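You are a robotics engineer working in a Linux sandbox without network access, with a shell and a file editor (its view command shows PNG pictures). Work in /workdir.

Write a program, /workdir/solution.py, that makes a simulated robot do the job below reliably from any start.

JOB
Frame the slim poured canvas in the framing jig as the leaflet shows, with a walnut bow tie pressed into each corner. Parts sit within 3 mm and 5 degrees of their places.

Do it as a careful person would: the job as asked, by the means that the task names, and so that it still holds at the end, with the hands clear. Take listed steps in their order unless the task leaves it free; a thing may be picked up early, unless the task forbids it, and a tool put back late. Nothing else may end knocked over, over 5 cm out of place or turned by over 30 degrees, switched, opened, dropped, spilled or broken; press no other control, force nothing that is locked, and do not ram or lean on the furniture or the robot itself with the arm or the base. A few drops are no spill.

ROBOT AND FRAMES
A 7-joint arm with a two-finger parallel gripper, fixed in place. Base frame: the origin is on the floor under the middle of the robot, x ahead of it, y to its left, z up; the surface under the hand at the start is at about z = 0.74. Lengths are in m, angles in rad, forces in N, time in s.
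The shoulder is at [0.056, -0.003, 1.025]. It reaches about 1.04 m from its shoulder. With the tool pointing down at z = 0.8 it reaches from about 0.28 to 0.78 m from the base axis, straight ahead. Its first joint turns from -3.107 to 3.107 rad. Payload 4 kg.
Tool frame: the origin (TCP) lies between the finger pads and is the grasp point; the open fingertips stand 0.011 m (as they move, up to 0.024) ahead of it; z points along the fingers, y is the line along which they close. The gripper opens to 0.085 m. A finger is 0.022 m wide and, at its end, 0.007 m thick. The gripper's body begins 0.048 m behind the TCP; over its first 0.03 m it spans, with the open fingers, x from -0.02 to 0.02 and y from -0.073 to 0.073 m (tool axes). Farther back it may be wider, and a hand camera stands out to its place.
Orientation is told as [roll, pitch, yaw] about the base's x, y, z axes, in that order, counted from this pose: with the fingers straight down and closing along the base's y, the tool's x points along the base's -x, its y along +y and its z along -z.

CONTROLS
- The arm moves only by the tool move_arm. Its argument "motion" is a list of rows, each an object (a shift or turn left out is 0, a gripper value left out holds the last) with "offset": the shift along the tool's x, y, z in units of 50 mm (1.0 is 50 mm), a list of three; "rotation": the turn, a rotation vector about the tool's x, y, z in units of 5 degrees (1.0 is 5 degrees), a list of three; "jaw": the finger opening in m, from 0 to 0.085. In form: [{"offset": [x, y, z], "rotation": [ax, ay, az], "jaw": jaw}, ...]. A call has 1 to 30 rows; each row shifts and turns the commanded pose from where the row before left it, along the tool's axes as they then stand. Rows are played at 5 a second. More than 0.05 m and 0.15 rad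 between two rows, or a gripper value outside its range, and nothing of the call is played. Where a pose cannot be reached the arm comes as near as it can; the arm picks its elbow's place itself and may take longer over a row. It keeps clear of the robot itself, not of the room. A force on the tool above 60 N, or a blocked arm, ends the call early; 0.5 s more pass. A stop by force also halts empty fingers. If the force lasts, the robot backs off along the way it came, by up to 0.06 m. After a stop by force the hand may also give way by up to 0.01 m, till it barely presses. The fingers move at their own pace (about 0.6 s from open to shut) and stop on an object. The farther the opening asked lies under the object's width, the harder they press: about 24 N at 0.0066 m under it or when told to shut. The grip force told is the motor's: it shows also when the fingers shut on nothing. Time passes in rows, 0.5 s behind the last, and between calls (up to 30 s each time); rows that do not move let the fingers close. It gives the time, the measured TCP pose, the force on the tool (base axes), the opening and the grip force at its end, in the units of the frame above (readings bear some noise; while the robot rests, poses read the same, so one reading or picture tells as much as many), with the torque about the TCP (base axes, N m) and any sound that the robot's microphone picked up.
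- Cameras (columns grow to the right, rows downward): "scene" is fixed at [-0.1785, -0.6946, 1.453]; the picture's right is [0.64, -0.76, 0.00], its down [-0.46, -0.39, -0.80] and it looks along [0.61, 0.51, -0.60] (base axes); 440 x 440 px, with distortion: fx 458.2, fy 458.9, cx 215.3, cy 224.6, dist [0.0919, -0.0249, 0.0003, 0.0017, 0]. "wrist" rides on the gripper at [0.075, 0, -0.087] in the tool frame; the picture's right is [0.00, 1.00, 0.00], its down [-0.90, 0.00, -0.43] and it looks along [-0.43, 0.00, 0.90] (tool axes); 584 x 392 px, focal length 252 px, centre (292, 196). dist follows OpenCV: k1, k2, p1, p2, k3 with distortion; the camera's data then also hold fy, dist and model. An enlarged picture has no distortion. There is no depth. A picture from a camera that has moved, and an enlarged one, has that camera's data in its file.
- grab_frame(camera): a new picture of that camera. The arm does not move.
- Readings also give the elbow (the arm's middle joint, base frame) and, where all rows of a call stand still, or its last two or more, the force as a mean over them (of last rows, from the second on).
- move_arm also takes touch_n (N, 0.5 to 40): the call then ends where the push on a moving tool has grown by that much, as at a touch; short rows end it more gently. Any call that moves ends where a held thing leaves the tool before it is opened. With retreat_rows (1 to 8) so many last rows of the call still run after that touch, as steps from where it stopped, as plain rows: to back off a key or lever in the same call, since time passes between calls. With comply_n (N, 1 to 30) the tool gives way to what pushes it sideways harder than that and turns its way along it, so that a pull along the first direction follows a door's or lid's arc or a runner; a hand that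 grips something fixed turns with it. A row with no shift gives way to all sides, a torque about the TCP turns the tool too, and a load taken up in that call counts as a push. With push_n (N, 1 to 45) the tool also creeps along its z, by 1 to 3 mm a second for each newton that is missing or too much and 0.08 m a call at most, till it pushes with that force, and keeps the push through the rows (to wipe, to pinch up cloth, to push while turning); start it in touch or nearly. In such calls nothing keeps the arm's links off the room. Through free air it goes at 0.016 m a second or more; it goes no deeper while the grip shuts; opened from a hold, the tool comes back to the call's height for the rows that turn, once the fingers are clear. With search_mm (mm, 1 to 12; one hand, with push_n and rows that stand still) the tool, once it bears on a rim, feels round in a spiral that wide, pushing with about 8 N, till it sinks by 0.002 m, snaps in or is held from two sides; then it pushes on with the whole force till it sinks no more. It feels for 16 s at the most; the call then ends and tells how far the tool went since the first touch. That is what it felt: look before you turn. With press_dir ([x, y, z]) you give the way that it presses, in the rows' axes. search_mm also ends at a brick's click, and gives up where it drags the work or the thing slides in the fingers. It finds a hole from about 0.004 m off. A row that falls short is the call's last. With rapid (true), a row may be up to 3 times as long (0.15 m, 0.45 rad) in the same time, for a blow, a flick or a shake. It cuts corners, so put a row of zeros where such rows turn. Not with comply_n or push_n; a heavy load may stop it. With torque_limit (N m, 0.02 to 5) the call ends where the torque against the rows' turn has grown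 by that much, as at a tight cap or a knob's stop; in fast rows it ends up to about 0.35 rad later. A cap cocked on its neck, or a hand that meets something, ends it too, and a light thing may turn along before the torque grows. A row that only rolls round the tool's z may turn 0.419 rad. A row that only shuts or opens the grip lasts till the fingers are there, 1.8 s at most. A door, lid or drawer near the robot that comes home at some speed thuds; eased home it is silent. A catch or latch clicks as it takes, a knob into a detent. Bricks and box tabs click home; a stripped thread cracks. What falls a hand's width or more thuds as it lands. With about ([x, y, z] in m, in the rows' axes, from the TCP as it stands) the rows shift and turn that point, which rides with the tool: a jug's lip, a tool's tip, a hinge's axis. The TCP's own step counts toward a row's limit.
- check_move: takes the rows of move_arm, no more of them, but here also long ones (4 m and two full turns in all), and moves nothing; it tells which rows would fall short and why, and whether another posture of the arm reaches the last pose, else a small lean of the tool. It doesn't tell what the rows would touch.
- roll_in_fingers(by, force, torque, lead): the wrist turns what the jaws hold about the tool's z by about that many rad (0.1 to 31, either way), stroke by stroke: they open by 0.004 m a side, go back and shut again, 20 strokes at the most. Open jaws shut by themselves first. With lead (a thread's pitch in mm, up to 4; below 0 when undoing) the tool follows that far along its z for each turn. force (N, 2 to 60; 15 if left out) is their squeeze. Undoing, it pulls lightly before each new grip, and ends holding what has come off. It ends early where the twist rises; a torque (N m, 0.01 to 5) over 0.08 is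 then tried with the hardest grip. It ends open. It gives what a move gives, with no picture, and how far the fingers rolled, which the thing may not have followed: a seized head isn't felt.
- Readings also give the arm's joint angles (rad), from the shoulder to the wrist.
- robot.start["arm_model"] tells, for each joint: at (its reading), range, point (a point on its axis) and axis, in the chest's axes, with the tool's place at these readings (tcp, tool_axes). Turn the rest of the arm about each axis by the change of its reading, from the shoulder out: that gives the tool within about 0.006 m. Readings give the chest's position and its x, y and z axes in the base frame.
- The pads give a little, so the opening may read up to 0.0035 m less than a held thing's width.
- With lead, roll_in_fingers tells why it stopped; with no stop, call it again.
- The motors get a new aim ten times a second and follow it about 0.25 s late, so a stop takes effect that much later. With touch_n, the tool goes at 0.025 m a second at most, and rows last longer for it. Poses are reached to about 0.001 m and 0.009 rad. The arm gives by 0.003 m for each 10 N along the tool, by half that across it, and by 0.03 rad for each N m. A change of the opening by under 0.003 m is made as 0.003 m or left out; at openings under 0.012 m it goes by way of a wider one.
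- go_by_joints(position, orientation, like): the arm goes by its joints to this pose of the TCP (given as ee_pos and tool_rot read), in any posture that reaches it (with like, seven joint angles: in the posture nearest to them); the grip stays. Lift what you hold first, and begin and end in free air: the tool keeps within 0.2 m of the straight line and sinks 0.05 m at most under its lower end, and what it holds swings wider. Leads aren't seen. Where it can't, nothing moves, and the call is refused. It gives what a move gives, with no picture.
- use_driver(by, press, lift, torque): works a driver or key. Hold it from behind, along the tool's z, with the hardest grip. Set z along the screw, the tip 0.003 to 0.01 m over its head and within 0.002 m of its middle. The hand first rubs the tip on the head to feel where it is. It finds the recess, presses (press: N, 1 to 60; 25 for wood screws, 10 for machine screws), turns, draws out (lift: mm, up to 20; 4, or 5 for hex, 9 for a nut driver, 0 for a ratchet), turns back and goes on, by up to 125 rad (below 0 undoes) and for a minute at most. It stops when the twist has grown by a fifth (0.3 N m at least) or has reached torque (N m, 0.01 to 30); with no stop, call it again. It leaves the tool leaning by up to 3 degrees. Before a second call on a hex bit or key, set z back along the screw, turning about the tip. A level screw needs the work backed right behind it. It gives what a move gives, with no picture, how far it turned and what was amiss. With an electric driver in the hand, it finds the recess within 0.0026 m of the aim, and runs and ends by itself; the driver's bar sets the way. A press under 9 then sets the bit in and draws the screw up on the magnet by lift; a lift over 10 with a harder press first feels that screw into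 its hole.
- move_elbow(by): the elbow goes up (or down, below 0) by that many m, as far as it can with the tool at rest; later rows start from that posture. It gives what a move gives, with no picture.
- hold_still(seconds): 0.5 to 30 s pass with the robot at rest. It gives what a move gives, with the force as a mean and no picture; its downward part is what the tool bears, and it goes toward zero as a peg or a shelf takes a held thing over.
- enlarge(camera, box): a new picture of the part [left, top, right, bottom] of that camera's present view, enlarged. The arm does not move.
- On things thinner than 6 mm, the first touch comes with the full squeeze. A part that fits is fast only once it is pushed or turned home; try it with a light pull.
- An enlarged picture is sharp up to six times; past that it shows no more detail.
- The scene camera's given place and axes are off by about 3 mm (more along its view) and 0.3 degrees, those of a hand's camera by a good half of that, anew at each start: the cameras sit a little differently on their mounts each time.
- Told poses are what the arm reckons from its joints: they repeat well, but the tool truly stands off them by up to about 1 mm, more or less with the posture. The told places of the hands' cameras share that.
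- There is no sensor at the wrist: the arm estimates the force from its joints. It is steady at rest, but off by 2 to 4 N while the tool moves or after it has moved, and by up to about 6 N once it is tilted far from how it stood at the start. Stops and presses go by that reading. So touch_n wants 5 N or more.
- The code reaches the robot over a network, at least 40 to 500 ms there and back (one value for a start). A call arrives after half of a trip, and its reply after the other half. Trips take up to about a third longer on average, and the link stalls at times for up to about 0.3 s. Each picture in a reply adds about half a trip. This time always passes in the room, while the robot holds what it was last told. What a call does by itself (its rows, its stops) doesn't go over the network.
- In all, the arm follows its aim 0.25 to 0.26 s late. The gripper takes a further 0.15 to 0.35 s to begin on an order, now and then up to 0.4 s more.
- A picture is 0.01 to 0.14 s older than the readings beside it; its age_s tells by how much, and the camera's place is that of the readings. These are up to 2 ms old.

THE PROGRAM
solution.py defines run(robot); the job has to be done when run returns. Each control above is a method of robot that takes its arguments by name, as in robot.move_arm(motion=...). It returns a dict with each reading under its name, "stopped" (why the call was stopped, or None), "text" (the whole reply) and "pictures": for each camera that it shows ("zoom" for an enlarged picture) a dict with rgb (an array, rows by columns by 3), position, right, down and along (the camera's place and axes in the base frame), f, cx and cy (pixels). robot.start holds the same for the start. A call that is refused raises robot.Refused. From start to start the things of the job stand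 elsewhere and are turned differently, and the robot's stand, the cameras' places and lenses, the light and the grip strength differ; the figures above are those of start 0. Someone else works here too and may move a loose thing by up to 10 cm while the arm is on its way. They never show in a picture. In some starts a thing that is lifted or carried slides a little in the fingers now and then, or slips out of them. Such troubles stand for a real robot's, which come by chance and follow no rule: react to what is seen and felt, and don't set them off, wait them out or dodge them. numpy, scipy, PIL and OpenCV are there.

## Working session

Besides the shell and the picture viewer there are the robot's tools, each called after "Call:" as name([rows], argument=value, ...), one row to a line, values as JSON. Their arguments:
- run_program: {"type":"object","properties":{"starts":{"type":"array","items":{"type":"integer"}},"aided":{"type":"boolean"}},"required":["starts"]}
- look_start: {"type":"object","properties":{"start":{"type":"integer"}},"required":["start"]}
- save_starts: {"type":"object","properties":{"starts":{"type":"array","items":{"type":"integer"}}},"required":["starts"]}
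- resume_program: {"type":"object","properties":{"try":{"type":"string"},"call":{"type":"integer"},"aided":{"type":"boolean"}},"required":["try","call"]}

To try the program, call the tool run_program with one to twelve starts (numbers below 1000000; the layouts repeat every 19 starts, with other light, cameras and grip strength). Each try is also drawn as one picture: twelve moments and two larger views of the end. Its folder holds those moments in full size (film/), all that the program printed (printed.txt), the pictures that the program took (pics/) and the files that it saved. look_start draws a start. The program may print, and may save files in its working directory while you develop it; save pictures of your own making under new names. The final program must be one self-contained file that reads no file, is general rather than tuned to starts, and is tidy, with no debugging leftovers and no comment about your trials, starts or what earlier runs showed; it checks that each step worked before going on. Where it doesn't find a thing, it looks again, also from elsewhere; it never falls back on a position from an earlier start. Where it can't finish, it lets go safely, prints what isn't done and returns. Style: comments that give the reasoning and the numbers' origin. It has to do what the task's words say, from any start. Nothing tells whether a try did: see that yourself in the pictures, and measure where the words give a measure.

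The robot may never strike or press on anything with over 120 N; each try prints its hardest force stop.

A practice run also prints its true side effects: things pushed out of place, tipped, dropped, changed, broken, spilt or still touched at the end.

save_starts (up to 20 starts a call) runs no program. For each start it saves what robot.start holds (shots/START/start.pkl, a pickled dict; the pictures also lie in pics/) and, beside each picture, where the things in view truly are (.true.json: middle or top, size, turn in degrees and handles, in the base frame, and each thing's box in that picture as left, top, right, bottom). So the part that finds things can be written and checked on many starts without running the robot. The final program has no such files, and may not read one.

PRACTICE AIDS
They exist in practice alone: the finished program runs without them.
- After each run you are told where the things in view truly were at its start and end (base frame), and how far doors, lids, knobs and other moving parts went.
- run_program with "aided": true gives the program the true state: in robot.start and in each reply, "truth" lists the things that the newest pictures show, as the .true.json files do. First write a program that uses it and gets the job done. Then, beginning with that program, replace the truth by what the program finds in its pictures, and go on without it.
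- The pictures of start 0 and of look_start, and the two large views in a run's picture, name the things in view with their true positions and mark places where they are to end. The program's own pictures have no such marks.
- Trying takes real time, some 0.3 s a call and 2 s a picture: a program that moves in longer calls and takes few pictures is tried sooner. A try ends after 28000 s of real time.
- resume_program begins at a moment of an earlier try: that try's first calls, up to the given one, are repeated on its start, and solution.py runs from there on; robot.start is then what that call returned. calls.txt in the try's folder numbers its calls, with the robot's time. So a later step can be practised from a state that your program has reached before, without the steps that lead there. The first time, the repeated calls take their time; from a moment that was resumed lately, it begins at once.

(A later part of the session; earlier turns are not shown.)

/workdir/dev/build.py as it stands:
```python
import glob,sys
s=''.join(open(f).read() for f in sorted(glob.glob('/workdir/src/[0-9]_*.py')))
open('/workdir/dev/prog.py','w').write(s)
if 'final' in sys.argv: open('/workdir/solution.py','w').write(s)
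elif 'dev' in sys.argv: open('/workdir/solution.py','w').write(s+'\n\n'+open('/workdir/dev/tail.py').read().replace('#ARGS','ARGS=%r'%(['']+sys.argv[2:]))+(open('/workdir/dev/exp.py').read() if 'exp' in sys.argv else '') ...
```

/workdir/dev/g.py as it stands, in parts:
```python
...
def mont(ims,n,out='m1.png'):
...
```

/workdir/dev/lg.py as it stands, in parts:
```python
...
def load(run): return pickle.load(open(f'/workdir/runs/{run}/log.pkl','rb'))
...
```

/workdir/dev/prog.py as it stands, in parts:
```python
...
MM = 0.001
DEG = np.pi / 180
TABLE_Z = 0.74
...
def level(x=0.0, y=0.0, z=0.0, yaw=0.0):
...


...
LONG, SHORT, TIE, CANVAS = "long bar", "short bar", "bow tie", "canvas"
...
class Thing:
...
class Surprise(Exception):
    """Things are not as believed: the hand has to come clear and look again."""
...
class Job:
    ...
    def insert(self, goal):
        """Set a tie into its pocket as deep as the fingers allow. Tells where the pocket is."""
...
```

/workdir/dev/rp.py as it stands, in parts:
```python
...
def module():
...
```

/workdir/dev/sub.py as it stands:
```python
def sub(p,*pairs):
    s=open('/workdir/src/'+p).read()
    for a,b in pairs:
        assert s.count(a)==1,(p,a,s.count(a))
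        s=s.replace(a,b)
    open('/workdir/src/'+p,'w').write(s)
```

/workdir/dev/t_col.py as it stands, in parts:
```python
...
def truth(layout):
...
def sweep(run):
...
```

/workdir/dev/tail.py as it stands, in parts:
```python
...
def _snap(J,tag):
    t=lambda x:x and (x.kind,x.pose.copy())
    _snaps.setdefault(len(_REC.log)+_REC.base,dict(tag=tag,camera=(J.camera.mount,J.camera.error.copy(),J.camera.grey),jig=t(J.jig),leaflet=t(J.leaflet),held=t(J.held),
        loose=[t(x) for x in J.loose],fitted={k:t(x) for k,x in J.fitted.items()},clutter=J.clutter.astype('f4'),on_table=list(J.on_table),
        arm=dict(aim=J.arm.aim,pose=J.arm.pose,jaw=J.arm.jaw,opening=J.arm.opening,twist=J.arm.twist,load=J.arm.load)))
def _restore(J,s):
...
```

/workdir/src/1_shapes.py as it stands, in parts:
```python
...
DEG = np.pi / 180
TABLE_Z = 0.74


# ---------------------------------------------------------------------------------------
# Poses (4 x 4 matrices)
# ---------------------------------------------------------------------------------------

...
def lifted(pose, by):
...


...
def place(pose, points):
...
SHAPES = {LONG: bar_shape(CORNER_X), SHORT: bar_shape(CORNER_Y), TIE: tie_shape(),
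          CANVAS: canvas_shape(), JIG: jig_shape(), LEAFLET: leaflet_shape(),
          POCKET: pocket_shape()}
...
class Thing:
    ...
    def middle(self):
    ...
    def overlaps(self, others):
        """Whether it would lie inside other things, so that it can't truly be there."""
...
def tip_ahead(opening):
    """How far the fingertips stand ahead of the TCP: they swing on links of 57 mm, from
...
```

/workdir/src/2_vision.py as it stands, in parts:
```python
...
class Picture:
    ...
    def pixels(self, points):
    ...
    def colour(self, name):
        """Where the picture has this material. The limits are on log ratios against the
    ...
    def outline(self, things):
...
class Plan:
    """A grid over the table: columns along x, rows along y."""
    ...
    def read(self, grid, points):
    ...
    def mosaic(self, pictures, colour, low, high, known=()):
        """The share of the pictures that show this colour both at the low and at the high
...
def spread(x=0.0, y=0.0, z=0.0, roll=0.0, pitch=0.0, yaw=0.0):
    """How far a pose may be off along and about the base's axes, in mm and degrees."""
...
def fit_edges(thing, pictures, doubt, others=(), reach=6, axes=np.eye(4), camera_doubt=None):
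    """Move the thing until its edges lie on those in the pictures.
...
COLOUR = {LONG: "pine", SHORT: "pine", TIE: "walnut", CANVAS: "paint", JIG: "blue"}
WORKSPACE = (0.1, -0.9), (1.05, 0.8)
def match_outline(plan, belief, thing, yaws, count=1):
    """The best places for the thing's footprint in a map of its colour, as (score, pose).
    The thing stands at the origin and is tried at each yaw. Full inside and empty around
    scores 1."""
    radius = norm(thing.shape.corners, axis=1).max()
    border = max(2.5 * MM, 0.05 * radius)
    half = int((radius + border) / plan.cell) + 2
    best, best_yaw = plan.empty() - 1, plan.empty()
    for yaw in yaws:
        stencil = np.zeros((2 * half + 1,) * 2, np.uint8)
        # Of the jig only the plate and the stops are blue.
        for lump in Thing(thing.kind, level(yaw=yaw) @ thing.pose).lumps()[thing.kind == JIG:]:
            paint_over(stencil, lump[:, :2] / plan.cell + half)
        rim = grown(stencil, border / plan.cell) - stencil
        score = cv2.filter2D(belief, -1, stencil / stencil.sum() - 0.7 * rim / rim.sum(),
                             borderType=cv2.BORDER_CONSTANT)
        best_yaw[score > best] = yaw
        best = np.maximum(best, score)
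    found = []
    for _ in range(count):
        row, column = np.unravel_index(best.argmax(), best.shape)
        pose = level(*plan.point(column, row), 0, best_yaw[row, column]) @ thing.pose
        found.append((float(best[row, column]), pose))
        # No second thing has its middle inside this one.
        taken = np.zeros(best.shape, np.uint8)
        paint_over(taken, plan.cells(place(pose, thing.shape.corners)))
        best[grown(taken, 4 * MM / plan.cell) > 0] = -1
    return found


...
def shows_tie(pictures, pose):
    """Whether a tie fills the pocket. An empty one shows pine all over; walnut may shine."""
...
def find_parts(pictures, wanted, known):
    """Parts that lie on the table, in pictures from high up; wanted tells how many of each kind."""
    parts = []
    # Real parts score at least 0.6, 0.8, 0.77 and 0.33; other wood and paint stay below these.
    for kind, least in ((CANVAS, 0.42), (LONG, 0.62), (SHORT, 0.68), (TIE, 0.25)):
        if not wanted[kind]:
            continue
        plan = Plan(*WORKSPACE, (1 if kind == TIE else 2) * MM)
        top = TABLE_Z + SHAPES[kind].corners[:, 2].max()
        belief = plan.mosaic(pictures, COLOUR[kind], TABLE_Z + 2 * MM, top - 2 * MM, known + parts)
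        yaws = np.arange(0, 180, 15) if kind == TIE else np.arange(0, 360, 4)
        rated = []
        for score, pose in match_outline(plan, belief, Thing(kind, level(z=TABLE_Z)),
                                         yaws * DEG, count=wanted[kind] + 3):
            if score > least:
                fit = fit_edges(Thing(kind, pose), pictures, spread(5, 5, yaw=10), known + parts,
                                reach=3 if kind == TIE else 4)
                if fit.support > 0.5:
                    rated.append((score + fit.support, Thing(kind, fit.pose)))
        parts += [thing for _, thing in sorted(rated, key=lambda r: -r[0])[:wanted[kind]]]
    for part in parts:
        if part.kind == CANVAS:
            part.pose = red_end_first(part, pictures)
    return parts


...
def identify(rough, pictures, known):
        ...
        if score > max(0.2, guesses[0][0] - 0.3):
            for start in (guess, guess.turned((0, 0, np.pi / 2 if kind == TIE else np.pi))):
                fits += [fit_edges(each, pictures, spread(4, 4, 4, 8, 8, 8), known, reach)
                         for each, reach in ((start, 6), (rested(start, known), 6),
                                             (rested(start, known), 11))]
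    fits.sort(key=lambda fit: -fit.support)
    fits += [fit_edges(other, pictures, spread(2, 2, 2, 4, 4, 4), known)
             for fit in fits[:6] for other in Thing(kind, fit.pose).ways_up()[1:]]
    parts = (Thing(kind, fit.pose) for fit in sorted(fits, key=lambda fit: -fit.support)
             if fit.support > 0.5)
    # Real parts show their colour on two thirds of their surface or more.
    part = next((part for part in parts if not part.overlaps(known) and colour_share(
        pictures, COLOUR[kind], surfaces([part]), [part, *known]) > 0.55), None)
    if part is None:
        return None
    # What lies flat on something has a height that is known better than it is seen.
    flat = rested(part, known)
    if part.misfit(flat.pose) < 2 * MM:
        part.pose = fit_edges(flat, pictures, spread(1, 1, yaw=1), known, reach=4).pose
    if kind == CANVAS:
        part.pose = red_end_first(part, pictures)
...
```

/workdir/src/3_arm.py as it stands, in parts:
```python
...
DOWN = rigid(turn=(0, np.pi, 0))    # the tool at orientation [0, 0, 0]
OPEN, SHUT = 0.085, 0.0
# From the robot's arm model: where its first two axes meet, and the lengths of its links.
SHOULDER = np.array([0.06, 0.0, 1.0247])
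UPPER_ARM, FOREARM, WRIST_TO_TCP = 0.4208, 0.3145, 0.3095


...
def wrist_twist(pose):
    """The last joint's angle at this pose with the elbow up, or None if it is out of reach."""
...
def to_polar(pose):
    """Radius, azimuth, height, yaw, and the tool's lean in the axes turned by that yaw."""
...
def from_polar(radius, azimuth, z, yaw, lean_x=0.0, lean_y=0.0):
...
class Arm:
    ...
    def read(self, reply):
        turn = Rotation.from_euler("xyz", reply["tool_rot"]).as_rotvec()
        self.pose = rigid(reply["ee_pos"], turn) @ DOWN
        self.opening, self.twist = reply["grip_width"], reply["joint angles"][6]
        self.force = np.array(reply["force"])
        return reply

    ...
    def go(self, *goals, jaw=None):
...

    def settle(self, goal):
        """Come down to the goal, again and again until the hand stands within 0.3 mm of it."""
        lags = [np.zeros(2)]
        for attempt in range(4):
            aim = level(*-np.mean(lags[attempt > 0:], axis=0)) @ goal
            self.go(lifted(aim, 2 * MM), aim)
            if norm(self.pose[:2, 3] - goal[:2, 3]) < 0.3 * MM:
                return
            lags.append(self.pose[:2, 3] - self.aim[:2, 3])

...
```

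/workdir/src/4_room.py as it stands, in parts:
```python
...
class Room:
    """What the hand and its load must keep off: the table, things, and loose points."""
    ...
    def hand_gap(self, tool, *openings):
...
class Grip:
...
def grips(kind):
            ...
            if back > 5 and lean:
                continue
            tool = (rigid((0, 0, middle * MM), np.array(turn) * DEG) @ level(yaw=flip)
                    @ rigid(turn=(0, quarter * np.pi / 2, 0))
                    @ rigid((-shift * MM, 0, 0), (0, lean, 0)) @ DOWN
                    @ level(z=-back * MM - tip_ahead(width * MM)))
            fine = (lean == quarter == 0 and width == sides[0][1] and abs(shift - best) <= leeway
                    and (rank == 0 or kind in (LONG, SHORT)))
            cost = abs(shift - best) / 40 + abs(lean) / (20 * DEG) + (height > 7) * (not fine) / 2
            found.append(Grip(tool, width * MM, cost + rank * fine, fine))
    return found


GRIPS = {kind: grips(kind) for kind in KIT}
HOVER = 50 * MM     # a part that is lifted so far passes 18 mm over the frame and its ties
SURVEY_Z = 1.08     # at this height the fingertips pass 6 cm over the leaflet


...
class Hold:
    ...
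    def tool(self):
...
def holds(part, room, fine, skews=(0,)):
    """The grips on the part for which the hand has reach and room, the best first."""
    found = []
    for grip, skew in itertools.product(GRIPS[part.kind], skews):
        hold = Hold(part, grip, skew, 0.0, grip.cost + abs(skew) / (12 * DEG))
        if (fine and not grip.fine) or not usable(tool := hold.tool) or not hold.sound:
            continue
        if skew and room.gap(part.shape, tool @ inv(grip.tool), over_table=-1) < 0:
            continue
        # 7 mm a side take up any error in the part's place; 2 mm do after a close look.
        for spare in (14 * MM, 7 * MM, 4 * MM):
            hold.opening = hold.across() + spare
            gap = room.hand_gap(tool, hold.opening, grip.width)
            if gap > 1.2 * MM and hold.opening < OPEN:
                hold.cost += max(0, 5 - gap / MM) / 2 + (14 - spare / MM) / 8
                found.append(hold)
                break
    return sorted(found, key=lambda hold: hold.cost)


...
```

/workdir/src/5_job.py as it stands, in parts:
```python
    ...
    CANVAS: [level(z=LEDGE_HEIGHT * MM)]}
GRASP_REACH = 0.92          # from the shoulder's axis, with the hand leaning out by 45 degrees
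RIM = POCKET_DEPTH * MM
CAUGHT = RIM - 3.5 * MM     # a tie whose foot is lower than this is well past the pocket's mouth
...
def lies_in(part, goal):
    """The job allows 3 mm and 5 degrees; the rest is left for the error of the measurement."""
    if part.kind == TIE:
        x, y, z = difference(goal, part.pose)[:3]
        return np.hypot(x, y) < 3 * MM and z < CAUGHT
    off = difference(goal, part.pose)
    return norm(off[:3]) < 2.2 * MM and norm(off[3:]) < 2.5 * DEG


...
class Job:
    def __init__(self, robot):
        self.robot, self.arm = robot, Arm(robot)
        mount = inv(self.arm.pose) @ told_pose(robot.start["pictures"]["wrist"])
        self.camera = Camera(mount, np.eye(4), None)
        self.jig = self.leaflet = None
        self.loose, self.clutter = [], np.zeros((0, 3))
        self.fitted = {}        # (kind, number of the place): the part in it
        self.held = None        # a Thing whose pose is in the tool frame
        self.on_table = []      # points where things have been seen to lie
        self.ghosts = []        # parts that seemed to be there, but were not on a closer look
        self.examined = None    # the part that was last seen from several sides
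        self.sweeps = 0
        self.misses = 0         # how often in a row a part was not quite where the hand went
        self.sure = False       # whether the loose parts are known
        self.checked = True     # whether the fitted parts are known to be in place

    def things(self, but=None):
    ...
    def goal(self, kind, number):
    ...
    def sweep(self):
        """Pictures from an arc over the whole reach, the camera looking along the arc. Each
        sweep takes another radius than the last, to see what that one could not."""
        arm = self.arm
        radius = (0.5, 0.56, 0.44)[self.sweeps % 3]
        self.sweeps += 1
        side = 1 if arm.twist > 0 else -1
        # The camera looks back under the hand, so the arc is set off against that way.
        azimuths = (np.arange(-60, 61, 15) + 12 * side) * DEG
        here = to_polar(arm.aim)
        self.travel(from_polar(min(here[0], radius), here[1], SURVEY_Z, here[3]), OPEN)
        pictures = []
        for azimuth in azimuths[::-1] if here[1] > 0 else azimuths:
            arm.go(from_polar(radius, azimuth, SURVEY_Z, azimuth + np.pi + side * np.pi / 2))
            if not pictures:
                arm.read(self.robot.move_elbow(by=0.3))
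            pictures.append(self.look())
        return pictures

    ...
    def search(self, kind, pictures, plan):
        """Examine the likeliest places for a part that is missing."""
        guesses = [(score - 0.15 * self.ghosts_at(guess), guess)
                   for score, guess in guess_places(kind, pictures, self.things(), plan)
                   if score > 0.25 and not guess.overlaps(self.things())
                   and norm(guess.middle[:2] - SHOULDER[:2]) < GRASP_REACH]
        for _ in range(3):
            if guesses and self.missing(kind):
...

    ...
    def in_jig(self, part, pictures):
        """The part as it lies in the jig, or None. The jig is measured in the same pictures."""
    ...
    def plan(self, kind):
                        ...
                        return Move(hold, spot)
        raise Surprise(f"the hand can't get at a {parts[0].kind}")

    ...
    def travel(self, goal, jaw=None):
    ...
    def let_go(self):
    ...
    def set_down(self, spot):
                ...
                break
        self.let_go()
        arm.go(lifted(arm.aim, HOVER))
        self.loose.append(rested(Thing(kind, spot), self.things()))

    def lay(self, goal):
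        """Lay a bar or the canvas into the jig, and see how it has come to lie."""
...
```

```bash
cd /workdir && for s in 28 20; do echo == $s; cat runs/025_start$s/notes.txt | grep -v -E "halves|held|peck|press|laid|settled|in jig| look | grip " | cut -c1-175; done
```

```text
== 28
27 calib [0.77 -2.02 1.46 -3.08 -1.11 -0.16] [594.04 -29.95] 89.98
27 survey 21147 c[0.766 0.229] l[0.566 0.265] l[0.38  0.184] s[ 0.751 -0.448] s[ 0.485 -0.274] b[ 0.413 -0.045] b[ 0.58  -0.427] b[ 0.371 -0.051] b[ 0.728 -0.211]
27 MOVE long bar 1 [565.68 265.42 749.00] -> [548.04 -29.93] skew 0.00 lean 0.00 cost 0.00
49 MOVE long bar 0 [379.55 183.98 749.00] -> [640.04 -29.97] skew 0.00 lean 0.00 cost 0.00
69 MOVE short bar 0 [485.47 -273.73 749.00] -> [594.08 69.05] skew 0.00 lean 0.00 cost 0.00
91 MOVE short bar None [751.21 -448.46 749.00] -> [615.15 -347.61] skew 0.00 lean 30.00 cost 2.00
100 down [-0.11 -0.28 0.43]
102 MOVE short bar 1 [609.27 -348.80 749.00] -> [593.99 -128.95] skew 0.00 lean 0.00 cost 0.00
130 MOVE bow tie 2 [412.54 -45.33 747.00] -> [639.99 -128.97] skew 0.00 lean 0.00 cost 0.00
138 shift ('short bar', 1) [1.87 1.69 0.00]
155 shift ('short bar', 0) [-0.99 0.53 0.00]
172 shift ('long bar', 1) [0.82 -1.56 -0.00]
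210 MOVE bow tie 0 [579.84 -426.84 747.00] -> [640.08 69.03] skew 0.00 lean 0.00 cost 0.00
237 MOVE bow tie 1 [371.13 -51.06 747.00] -> [548.08 69.07] skew 0.00 lean 0.00 cost 0.00
262 MOVE bow tie 3 [728.47 -211.35 747.00] -> [547.99 -128.93] skew 0.00 lean 0.00 cost 0.00
295 MOVE canvas 0 [765.59 229.18 750.00] -> [594.04 -29.95] skew 0.00 lean 0.00 cost 0.75
322 SURPRISE the hand can't get at a long bar
343 survey 22244
349 guess 0.58
355 examine long bar [546.53 -32.66 761.00] [553.63 -30.34 761.32] [0.00 -0.04 1.00] -89.92
== 20
27 calib [0.39 0.09 -2.12 1.30 1.07 0.23] [544.40 169.81] 90.11
27 survey 23555 c[0.63  0.453] l[0.388 0.461] l[0.514 0.492] s[ 0.539 -0.081] s[0.361 0.051] b[ 0.321 -0.109] b[ 0.69  -0.016] b[ 0.585 -0.185] b[ 0.858 -0.746]
27 MOVE long bar 1 [387.64 461.11 749.00] -> [498.40 169.72] skew 0.00 lean 0.00 cost 0.00
47 MOVE long bar 0 [514.45 491.95 749.00] -> [590.40 169.90] skew 0.00 lean 0.00 cost 0.00
68 MOVE short bar 1 [539.34 -81.23 749.00] -> [544.60 70.81] skew 0.00 lean 0.00 cost 0.00
86 MOVE short bar 0 [361.20 51.05 749.00] -> [544.20 268.81] skew 0.00 lean 0.00 cost 0.00
108 MOVE bow tie 0 [689.50 -16.31 747.00] -> [590.20 268.90] skew 0.00 lean 0.00 cost 0.00
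136 MOVE bow tie 3 [585.28 -185.03 747.00] -> [498.60 70.72] skew 0.00 lean 0.00 cost 0.00
142 shift ('short bar', 1) [0.63 -0.16 -0.00]
178 MOVE bow tie None [320.77 -109.45 747.00] -> [370.77 -137.91] skew 0.00 lean 15.00 cost 0.75
187 down [-0.59 -1.13 0.00]
189 MOVE bow tie 2 [370.77 -137.91 747.00] -> [590.60 70.90] skew 0.00 lean 0.00 cost 0.00
214 SURPRISE the hand can't get at a bow tie
235 survey 25542 c[0.63  0.453]
247 SURPRISE a bow tie was not found
268 survey 22101 c[0.63  0.453] b[ 0.762 -0.199]
274 MOVE bow tie None [762.05 -199.17 747.00] -> [689.30 -181.67] skew 0.00 lean 15.00 cost 0.75
283 down [0.33 0.60 -0.10]
285 MOVE bow tie 1 [689.30 -181.67 747.00] -> [498.20 268.72] skew 0.00 lean 0.00 cost 0.00
307 MOVE canvas 0 [629.76 452.79 750.00] -> [544.40 169.81] skew 0.00 lean 0.00 cost 0.38
```

```bash
cd /workdir && awk '$1>=295' runs/025_start28/notes.txt | cut -c1-175; python dev/lg.py p 025_start28 3 318 320 322 351 353 355; python - <<'E'
import sys; sys.path.insert(0,'dev')
import rp,lg,g,numpy as np,pickle,cv2
P=rp.module(); P.note=lambda *a:0; globals().update({k:v for k,v in vars(P).items() if not k.startswith('_')})
import t_col
print([ (k,c) for k,c,y in t_col.truth(1) if k==TIE])
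E
```

```text
295 MOVE canvas 0 [765.59 229.18 750.00] -> [594.04 -29.95] skew 0.00 lean 0.00 cost 0.75
297 look canvas 0.83 290 [-0.74 -1.73 0.20]
300 look canvas 0.70 240 [0.42 0.25 -0.02]
301 grip 53.90 [-1.35 0.52 -0.72 -0.23 0.11 0.31]
304 held 0.96 136 [-0.09 -0.14 -1.69 0.06 -0.63 0.09]
309 laid [0.33 -0.73 -0.87 0.18 -0.00 -0.32] [-0.40 1.70 -0.90]
312 settled [-0.01 0.57 -0.04 0.18 0.05 -0.32] [2.80 1.50 -2.80]
316 in jig canvas 0.96 0.88 154 [-0.08 -0.42 -0.24 -0.01 0.28 0.05]
322 in jig canvas 0.99 0.87 344 [-0.10 -0.19 -0.08 -0.03 0.09 -0.03]
322 SURPRISE the hand can't get at a long bar
343 survey 22244
349 guess 0.58
355 examine long bar [546.53 -32.66 761.00] [553.63 -30.34 761.32] [0.00 -0.04 1.00] -89.92
361 in jig canvas 0.99 0.90 344 [-0.12 -0.13 -0.25 -0.01 0.08 -0.10]
[('bow tie', array([ 0.76, -0.2 ,  0.75])), ('bow tie', array([ 0.69, -0.02,  0.75])), ('bow tie', array([ 0.58, -0.18,  0.75])), ('bow tie', array([ 0.32, -0.11,  0.75]))]
```

View /workdir/m1.png

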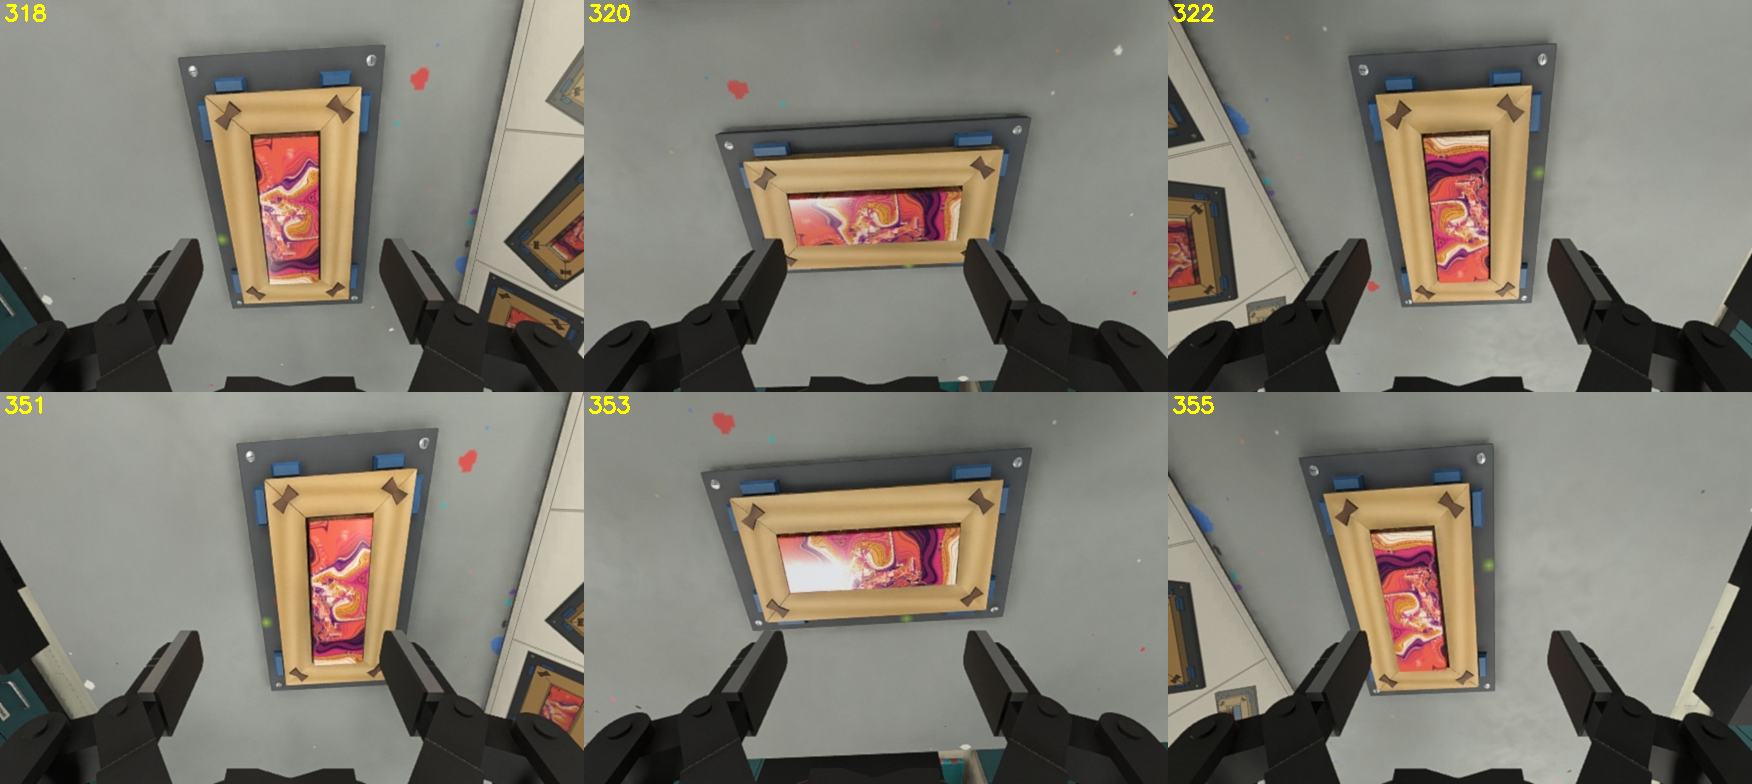

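```bash
cd /workdir && cat > dev/t_miss.py <<'E'
import sys; sys.path.insert(0,'dev')
import t_col; from t_col import *
run=sys.argv[1]; pics,s=sweep(run); known=[Thing(*s['jig']),Thing(*s['leaflet'])]+[Thing(*t) for t in s['loose'] if t[0]!=TIE]
plan=Plan(*WORKSPACE,1*MM); b=plan.mosaic(pics,'walnut',TABLE_Z+.002,TABLE_Z+.012,known)
for sc,pose in match_outline(plan,b,Thing(TIE,level(z=TABLE_Z)),np.arange(0,180,15)*DEG,8):
    f=fit_edges(Thing(TIE,pose),pics,spread(5,5,yaw=10),known,reach=3); print(round(sc,2),pose[:2,3]*1e3,round(f.support,2),f.seen)
c=np.array([float(sys.argv[2]),float(sys.argv[3]),.747]); ims=[]
for p in pics:
    q=p.pixels(c[None])[0]
    if (q>0).all() and (q<p.size).all():
        o=p.rgb.astype(np.uint8).copy(); m=o.copy(); m[p.colour('walnut')]=(255,0,0); m[p.outline(known)>0]//=2; m[p.clear==0]=(0,0,255)
        ims+=[cv2.resize(cv2.getRectSubPix(x,(50,50),tuple(map(float,q))),(200,200),interpolation=0) for x in (o,m)]
g.mont(ims,6,'/workdir/m1.png')
E
python dev/t_miss.py 025_start20 .762 -.199
```

```text
0.62 [ 320. -109.] 0.95 111
0.6 [690. -16.] 0.93 56
0.6 [ 888. -695.] 0.0 13
0.55 [ 855. -766.] 0.0 9
0.54 [ 763. -199.] 0.99 56
0.52 [ 586. -185.] 0.99 70
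0.5 [ 893. -721.] 0.0 14
0.49 [ 859. -744.] 0.92 19
```

View /workdir/m1.png

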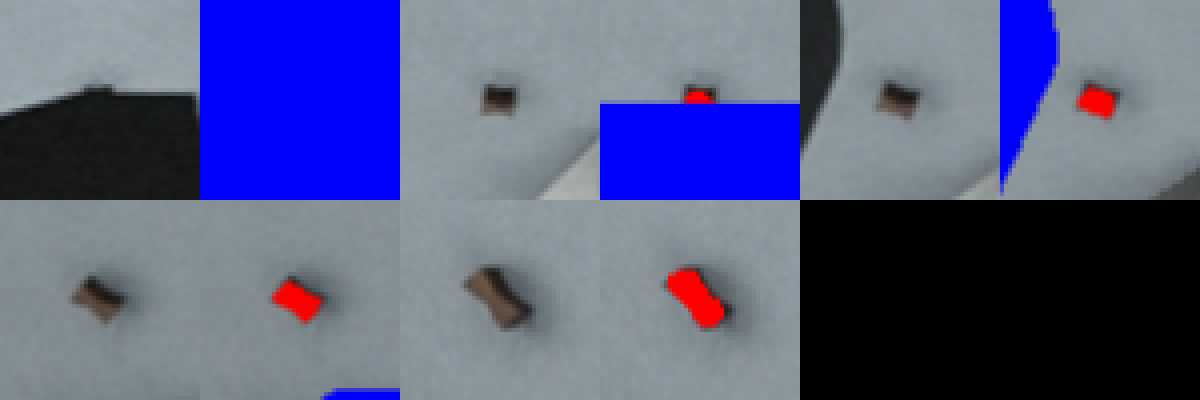

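```bash
cd /workdir && python - <<'E'
exec(open('dev/sub.py').read())
sub('1_shapes.py',('''TABLE_Z = 0.74
''','''TABLE_Z = 0.74
# From the robot's arm model: where its first two axes meet, and the lengths of its links.
SHOULDER = np.array([0.06, 0.0, 1.0247])
UPPER_ARM, FOREARM, WRIST_TO_TCP = 0.4208, 0.3145, 0.3095
GRASP_REACH = 0.96      # from the shoulder's axis, with the hand leaning out by 46 degrees
'''))
sub('3_arm.py',('''# From the robot's arm model: where its first two axes meet, and the lengths of its links.
SHOULDER = np.array([0.06, 0.0, 1.0247])
UPPER_ARM, FOREARM, WRIST_TO_TCP = 0.4208, 0.3145, 0.3095
''',''),
('''        self.opening, self.twist = reply["grip_width"], reply["joint angles"][6]
''','''        self.opening = reply["grip_width"]
        self.swing, *_, self.twist = reply["joint angles"]
'''),
('''    def settle(self, goal):''','''    def square_shoulder(self):
        """The arm can hold a pose with its first joint turned about and its second bent back,
        but that joint then ends right ahead. Change to the usual posture, in free air."""
        azimuth = to_polar(self.aim)[1]
        if abs(self.swing - azimuth) > np.pi / 2:
            turn = Rotation.from_matrix((self.aim @ DOWN)[:3, :3]).as_euler("xyz")
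            usual = [float(azimuth), 0.4, 0.0, 1.3, 0.0, 1.45, float(wrist_twist(self.aim))]
            self.read(self.robot.go_by_joints(position=self.aim[:3, 3].tolist(),
                                              orientation=turn.tolist(), like=usual))
            self.aim = self.pose

    def settle(self, goal):'''))
sub('2_vision.py',('''    found = []
    for _ in range(count):
        row, column = np.unravel''','''    x, y = np.indices(best.shape)[::-1] * plan.cell + (plan.low - SHOULDER[:2])[:, None, None]
    best[np.hypot(x, y) > GRASP_REACH + radius / 2] = -1
    found = []
    for _ in range(count):
        row, column = np.unravel'''),
('''    """The best places for the thing's footprint in a map of its colour, as (score, pose).
    The thing stands at the origin and is tried at each yaw. Full inside and empty around
    scores 1."""''','''    """The best places within reach for the thing's footprint in a map of its colour, as
    (score, pose). The thing stands at the origin and is tried at each yaw. Full inside and
    empty around scores 1."""'''),
('count=wanted[kind] + 3','count=wanted[kind] + 5'),
('''    parts = (Thing(kind, fit.pose) for fit in sorted(fits, key=lambda fit: -fit.support)
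             if fit.support > 0.5)
    # Real parts show their colour on two thirds of their surface or more.
''','''    # Real parts have a support over 0.8, other wood up to 0.73 as a bar and 0.57 as a tie.
    parts = (Thing(kind, fit.pose) for fit in sorted(fits, key=lambda fit: -fit.support)
             if fit.support > (0.77 if COLOUR[kind] == "pine" else 0.65))
    # Gloss, and the light that falls on it from pine, may take half of a part's colour.
'''),('[part, *known]) > 0.55), None)','[part, *known]) > 0.33), None)'))
sub('4_room.py',('''            cost = abs(shift - best) / 40 + abs(lean) / (20 * DEG) + (height > 7) * (not fine) / 2
            found.append(Grip(tool, width * MM, cost + rank * fine, fine))
''','''            cost = abs(shift - best) / 40 + abs(lean) / (20 * DEG) + (height > 7) * (not fine) / 2
            if kind == TIE and not fine:
                # Pads that reach less than 6 mm over a tie's corners squeeze it out.
                depth = tip_ahead(width * MM) - place(inv(tool), SHAPES[TIE].corners)[:, 2].min()
                if depth < 6 * MM:
                    continue
                cost += max(0, 10 - depth / MM) / 2
            found.append(Grip(tool, width * MM, cost + rank * fine, fine))
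'''))
sub('5_job.py',('''GRASP_REACH = 0.92          # from the shoulder's axis, with the hand leaning out by 45 degrees
''',''),
('''                   if score > 0.25 and not guess.overlaps(self.things())
                   and norm(guess.middle[:2] - SHOULDER[:2]) < GRASP_REACH]''','''                   if score > 0.25 and not guess.overlaps(self.things())]'''),
('''        here = to_polar(arm.aim)
        self.travel(from_polar(min(here[0], radius), here[1], SURVEY_Z, here[3]), OPEN)
        pictures = []
        for azimuth in azimuths[::-1] if here[1] > 0 else azimuths:
            arm.go(from_polar(radius, azimuth, SURVEY_Z, azimuth + np.pi + side * np.pi / 2))
''','''        here, across = to_polar(arm.aim), np.pi + side * np.pi / 2
        self.travel(from_polar(min(here[0], radius), here[1], SURVEY_Z, here[1] + across), OPEN)
        arm.square_shoulder()
        pictures = []
        for azimuth in azimuths[::-1] if here[1] > 0 else azimuths:
            arm.go(from_polar(radius, azimuth, SURVEY_Z, azimuth + across))
'''),
('''            if part.kind == TIE:
                seen = part if shows_tie(pictures, part.pose) else None
            else:
                seen = part if key in tied else self.in_jig(part, pictures)
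''','''            if key in tied or (part.kind == TIE and shows_tie(pictures, part.pose)):
                continue
            seen = None if part.kind == TIE else self.in_jig(part, pictures)
'''),
('''                self.let_go()
                arm.go(lifted(arm.aim, HOVER))

    def insert''','''                self.let_go()
                arm.go(lifted(arm.aim, HOVER))
            bar.pose = self.goal(*key)

    def insert'''))
E
grep -n "twist" dev/tail.py; sed -i 's/twist=J.arm.twist,/twist=J.arm.twist,swing=J.arm.swing,/' dev/tail.py; python dev/build.py; python - <<'E'
import sys; sys.path.insert(0,'dev')
import rp,lg,g,numpy as np,pickle,cv2
P=rp.module(); P.note=lambda *a:0; globals().update({k:v for k,v in vars(P).items() if not k.startswith('_')})
print({k:len(v) for k,v in GRIPS.items()})
S=pickle.load(open('runs/025_start22/snaps.pkl','rb'))
tie=Thing(*[t for t in S[202]['loose'] if t[0]==TIE][-1])
for n in (27,202,236,270,297):
    room=Room([],S[n]['clutter'])
    for sk in (0,8,15,22):
        H=holds(tie,room,False,{sk*DEG,-sk*DEG})
        print(n,sk,len(H),[ 'c%.1f lean%.0f open%.1f gap%.1f depth%.1f cam%.1f'%(h.cost,np.arccos(-h.tool[2,2])/DEG,h.opening*1e3,room.hand_gap(h.tool,h.opening)*1e3,(tip_ahead(.012)-place(inv(h.tool),tie.corners)[:,2].min())*1e3,h.tool[2,0]) for h in H[:3]])
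E
```

```text
36:        arm=dict(aim=J.arm.aim,pose=J.arm.pose,jaw=J.arm.jaw,opening=J.arm.opening,twist=J.arm.twist,load=J.arm.load)))
{'long bar': 240, 'short bar': 100, 'bow tie': 1012, 'canvas': 216}
27 0 0 []
27 8 8 ['c5.6 lean46 open21.8 gap2.0 depth10.1 cam0.7', 'c5.6 lean46 open21.8 gap2.0 depth10.1 cam-0.7', 'c6.0 lean46 open27.7 gap2.1 depth7.3 cam0.7']
27 15 8 ['c6.7 lean38 open19.8 gap1.9 depth9.2 cam-0.6', 'c6.7 lean38 open19.8 gap1.9 depth9.2 cam0.6', 'c7.1 lean38 open27.8 gap1.3 depth6.8 cam0.6']
27 22 4 ['c8.7 lean46 open20.0 gap1.5 depth8.0 cam0.7', 'c8.7 lean46 open20.0 gap1.5 depth8.0 cam-0.7', 'c8.8 lean44 open20.1 gap1.4 depth7.8 cam0.7']
202 0 0 []
202 8 8 ['c5.6 lean46 open21.8 gap2.0 depth10.1 cam0.7', 'c5.6 lean46 open21.8 gap2.0 depth10.1 cam-0.7', 'c6.0 lean46 open27.7 gap2.1 depth7.3 cam0.7']
202 15 8 ['c6.7 lean38 open19.8 gap1.9 depth9.2 cam-0.6', 'c6.7 lean38 open19.8 gap1.9 depth9.2 cam0.6', 'c7.1 lean38 open27.8 gap1.3 depth6.8 cam0.6']
202 22 4 ['c8.7 lean46 open20.0 gap1.5 depth8.0 cam0.7', 'c8.7 lean46 open20.0 gap1.5 depth8.0 cam-0.7', 'c8.8 lean44 open20.1 gap1.4 depth7.8 cam0.7']
236 0 0 []
236 8 6 ['c6.0 lean46 open18.8 gap1.9 depth10.1 cam0.7', 'c6.0 lean46 open18.8 gap1.9 depth10.1 cam-0.7', 'c6.8 lean46 open20.7 gap2.2 depth7.3 cam0.7']
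236 15 6 ['c7.9 lean38 open20.8 gap1.4 depth6.8 cam-0.6', 'c7.9 lean38 open20.8 gap1.4 depth6.8 cam0.6', 'c8.1 lean46 open18.9 gap1.7 depth7.7 cam-0.7']
236 22 0 []
270 0 0 []
270 8 6 ['c5.7 lean46 open18.8 gap2.5 depth10.1 cam0.7', 'c5.7 lean46 open18.8 gap2.5 depth10.1 cam-0.7', 'c6.6 lean46 open20.7 gap2.8 depth7.3 cam0.7']
270 15 6 ['c7.4 lean38 open20.8 gap2.4 depth6.8 cam-0.6', 'c7.4 lean38 open20.8 gap2.4 depth6.8 cam0.6', 'c7.8 lean46 open21.9 gap1.5 depth7.7 cam-0.7']
270 22 0 []
297 0 0 []
297 8 6 ['c6.0 lean46 open18.8 gap1.9 depth10.1 cam0.7', 'c6.0 lean46 open18.8 gap1.9 depth10.1 cam-0.7', 'c6.8 lean46 open20.7 gap2.2 depth7.3 cam0.7']
297 15 6 ['c7.9 lean38 open20.8 gap1.4 depth6.8 cam-0.6', 'c7.9 lean38 open20.8 gap1.4 depth6.8 cam0.6', 'c8.1 lean46 open18.9 gap1.7 depth7.7 cam-0.7']
297 22 0 []
```

```bash
cd /workdir && python - <<'E'
exec(open('dev/sub.py').read())
sub('4_room.py',('''                hold.cost += max(0, 5 - gap / MM) / 2 + (14 - spare / MM) / 8
''','''                # On the underside of a leaning hand the camera sees little of the table.
                hold.cost += max(0, 5 - gap / MM) / 2 + (14 - spare / MM) / 8 + max(0, -tool[2, 0])
'''))
sub('5_job.py',('''        raise Surprise(f"the hand can't get at a {parts[0].kind}")''','''        self.ghosts += parts
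        raise Surprise(f"the hand can't get at a {parts[0].kind}")'''),
('''        self.ghosts = []        # parts that seemed to be there, but were not on a closer look''','''        self.ghosts = []        # parts that were not there on a closer look, or need such a look'''))
E
python dev/build.py dev; python dev/build.py
```

```text
(no output)
```

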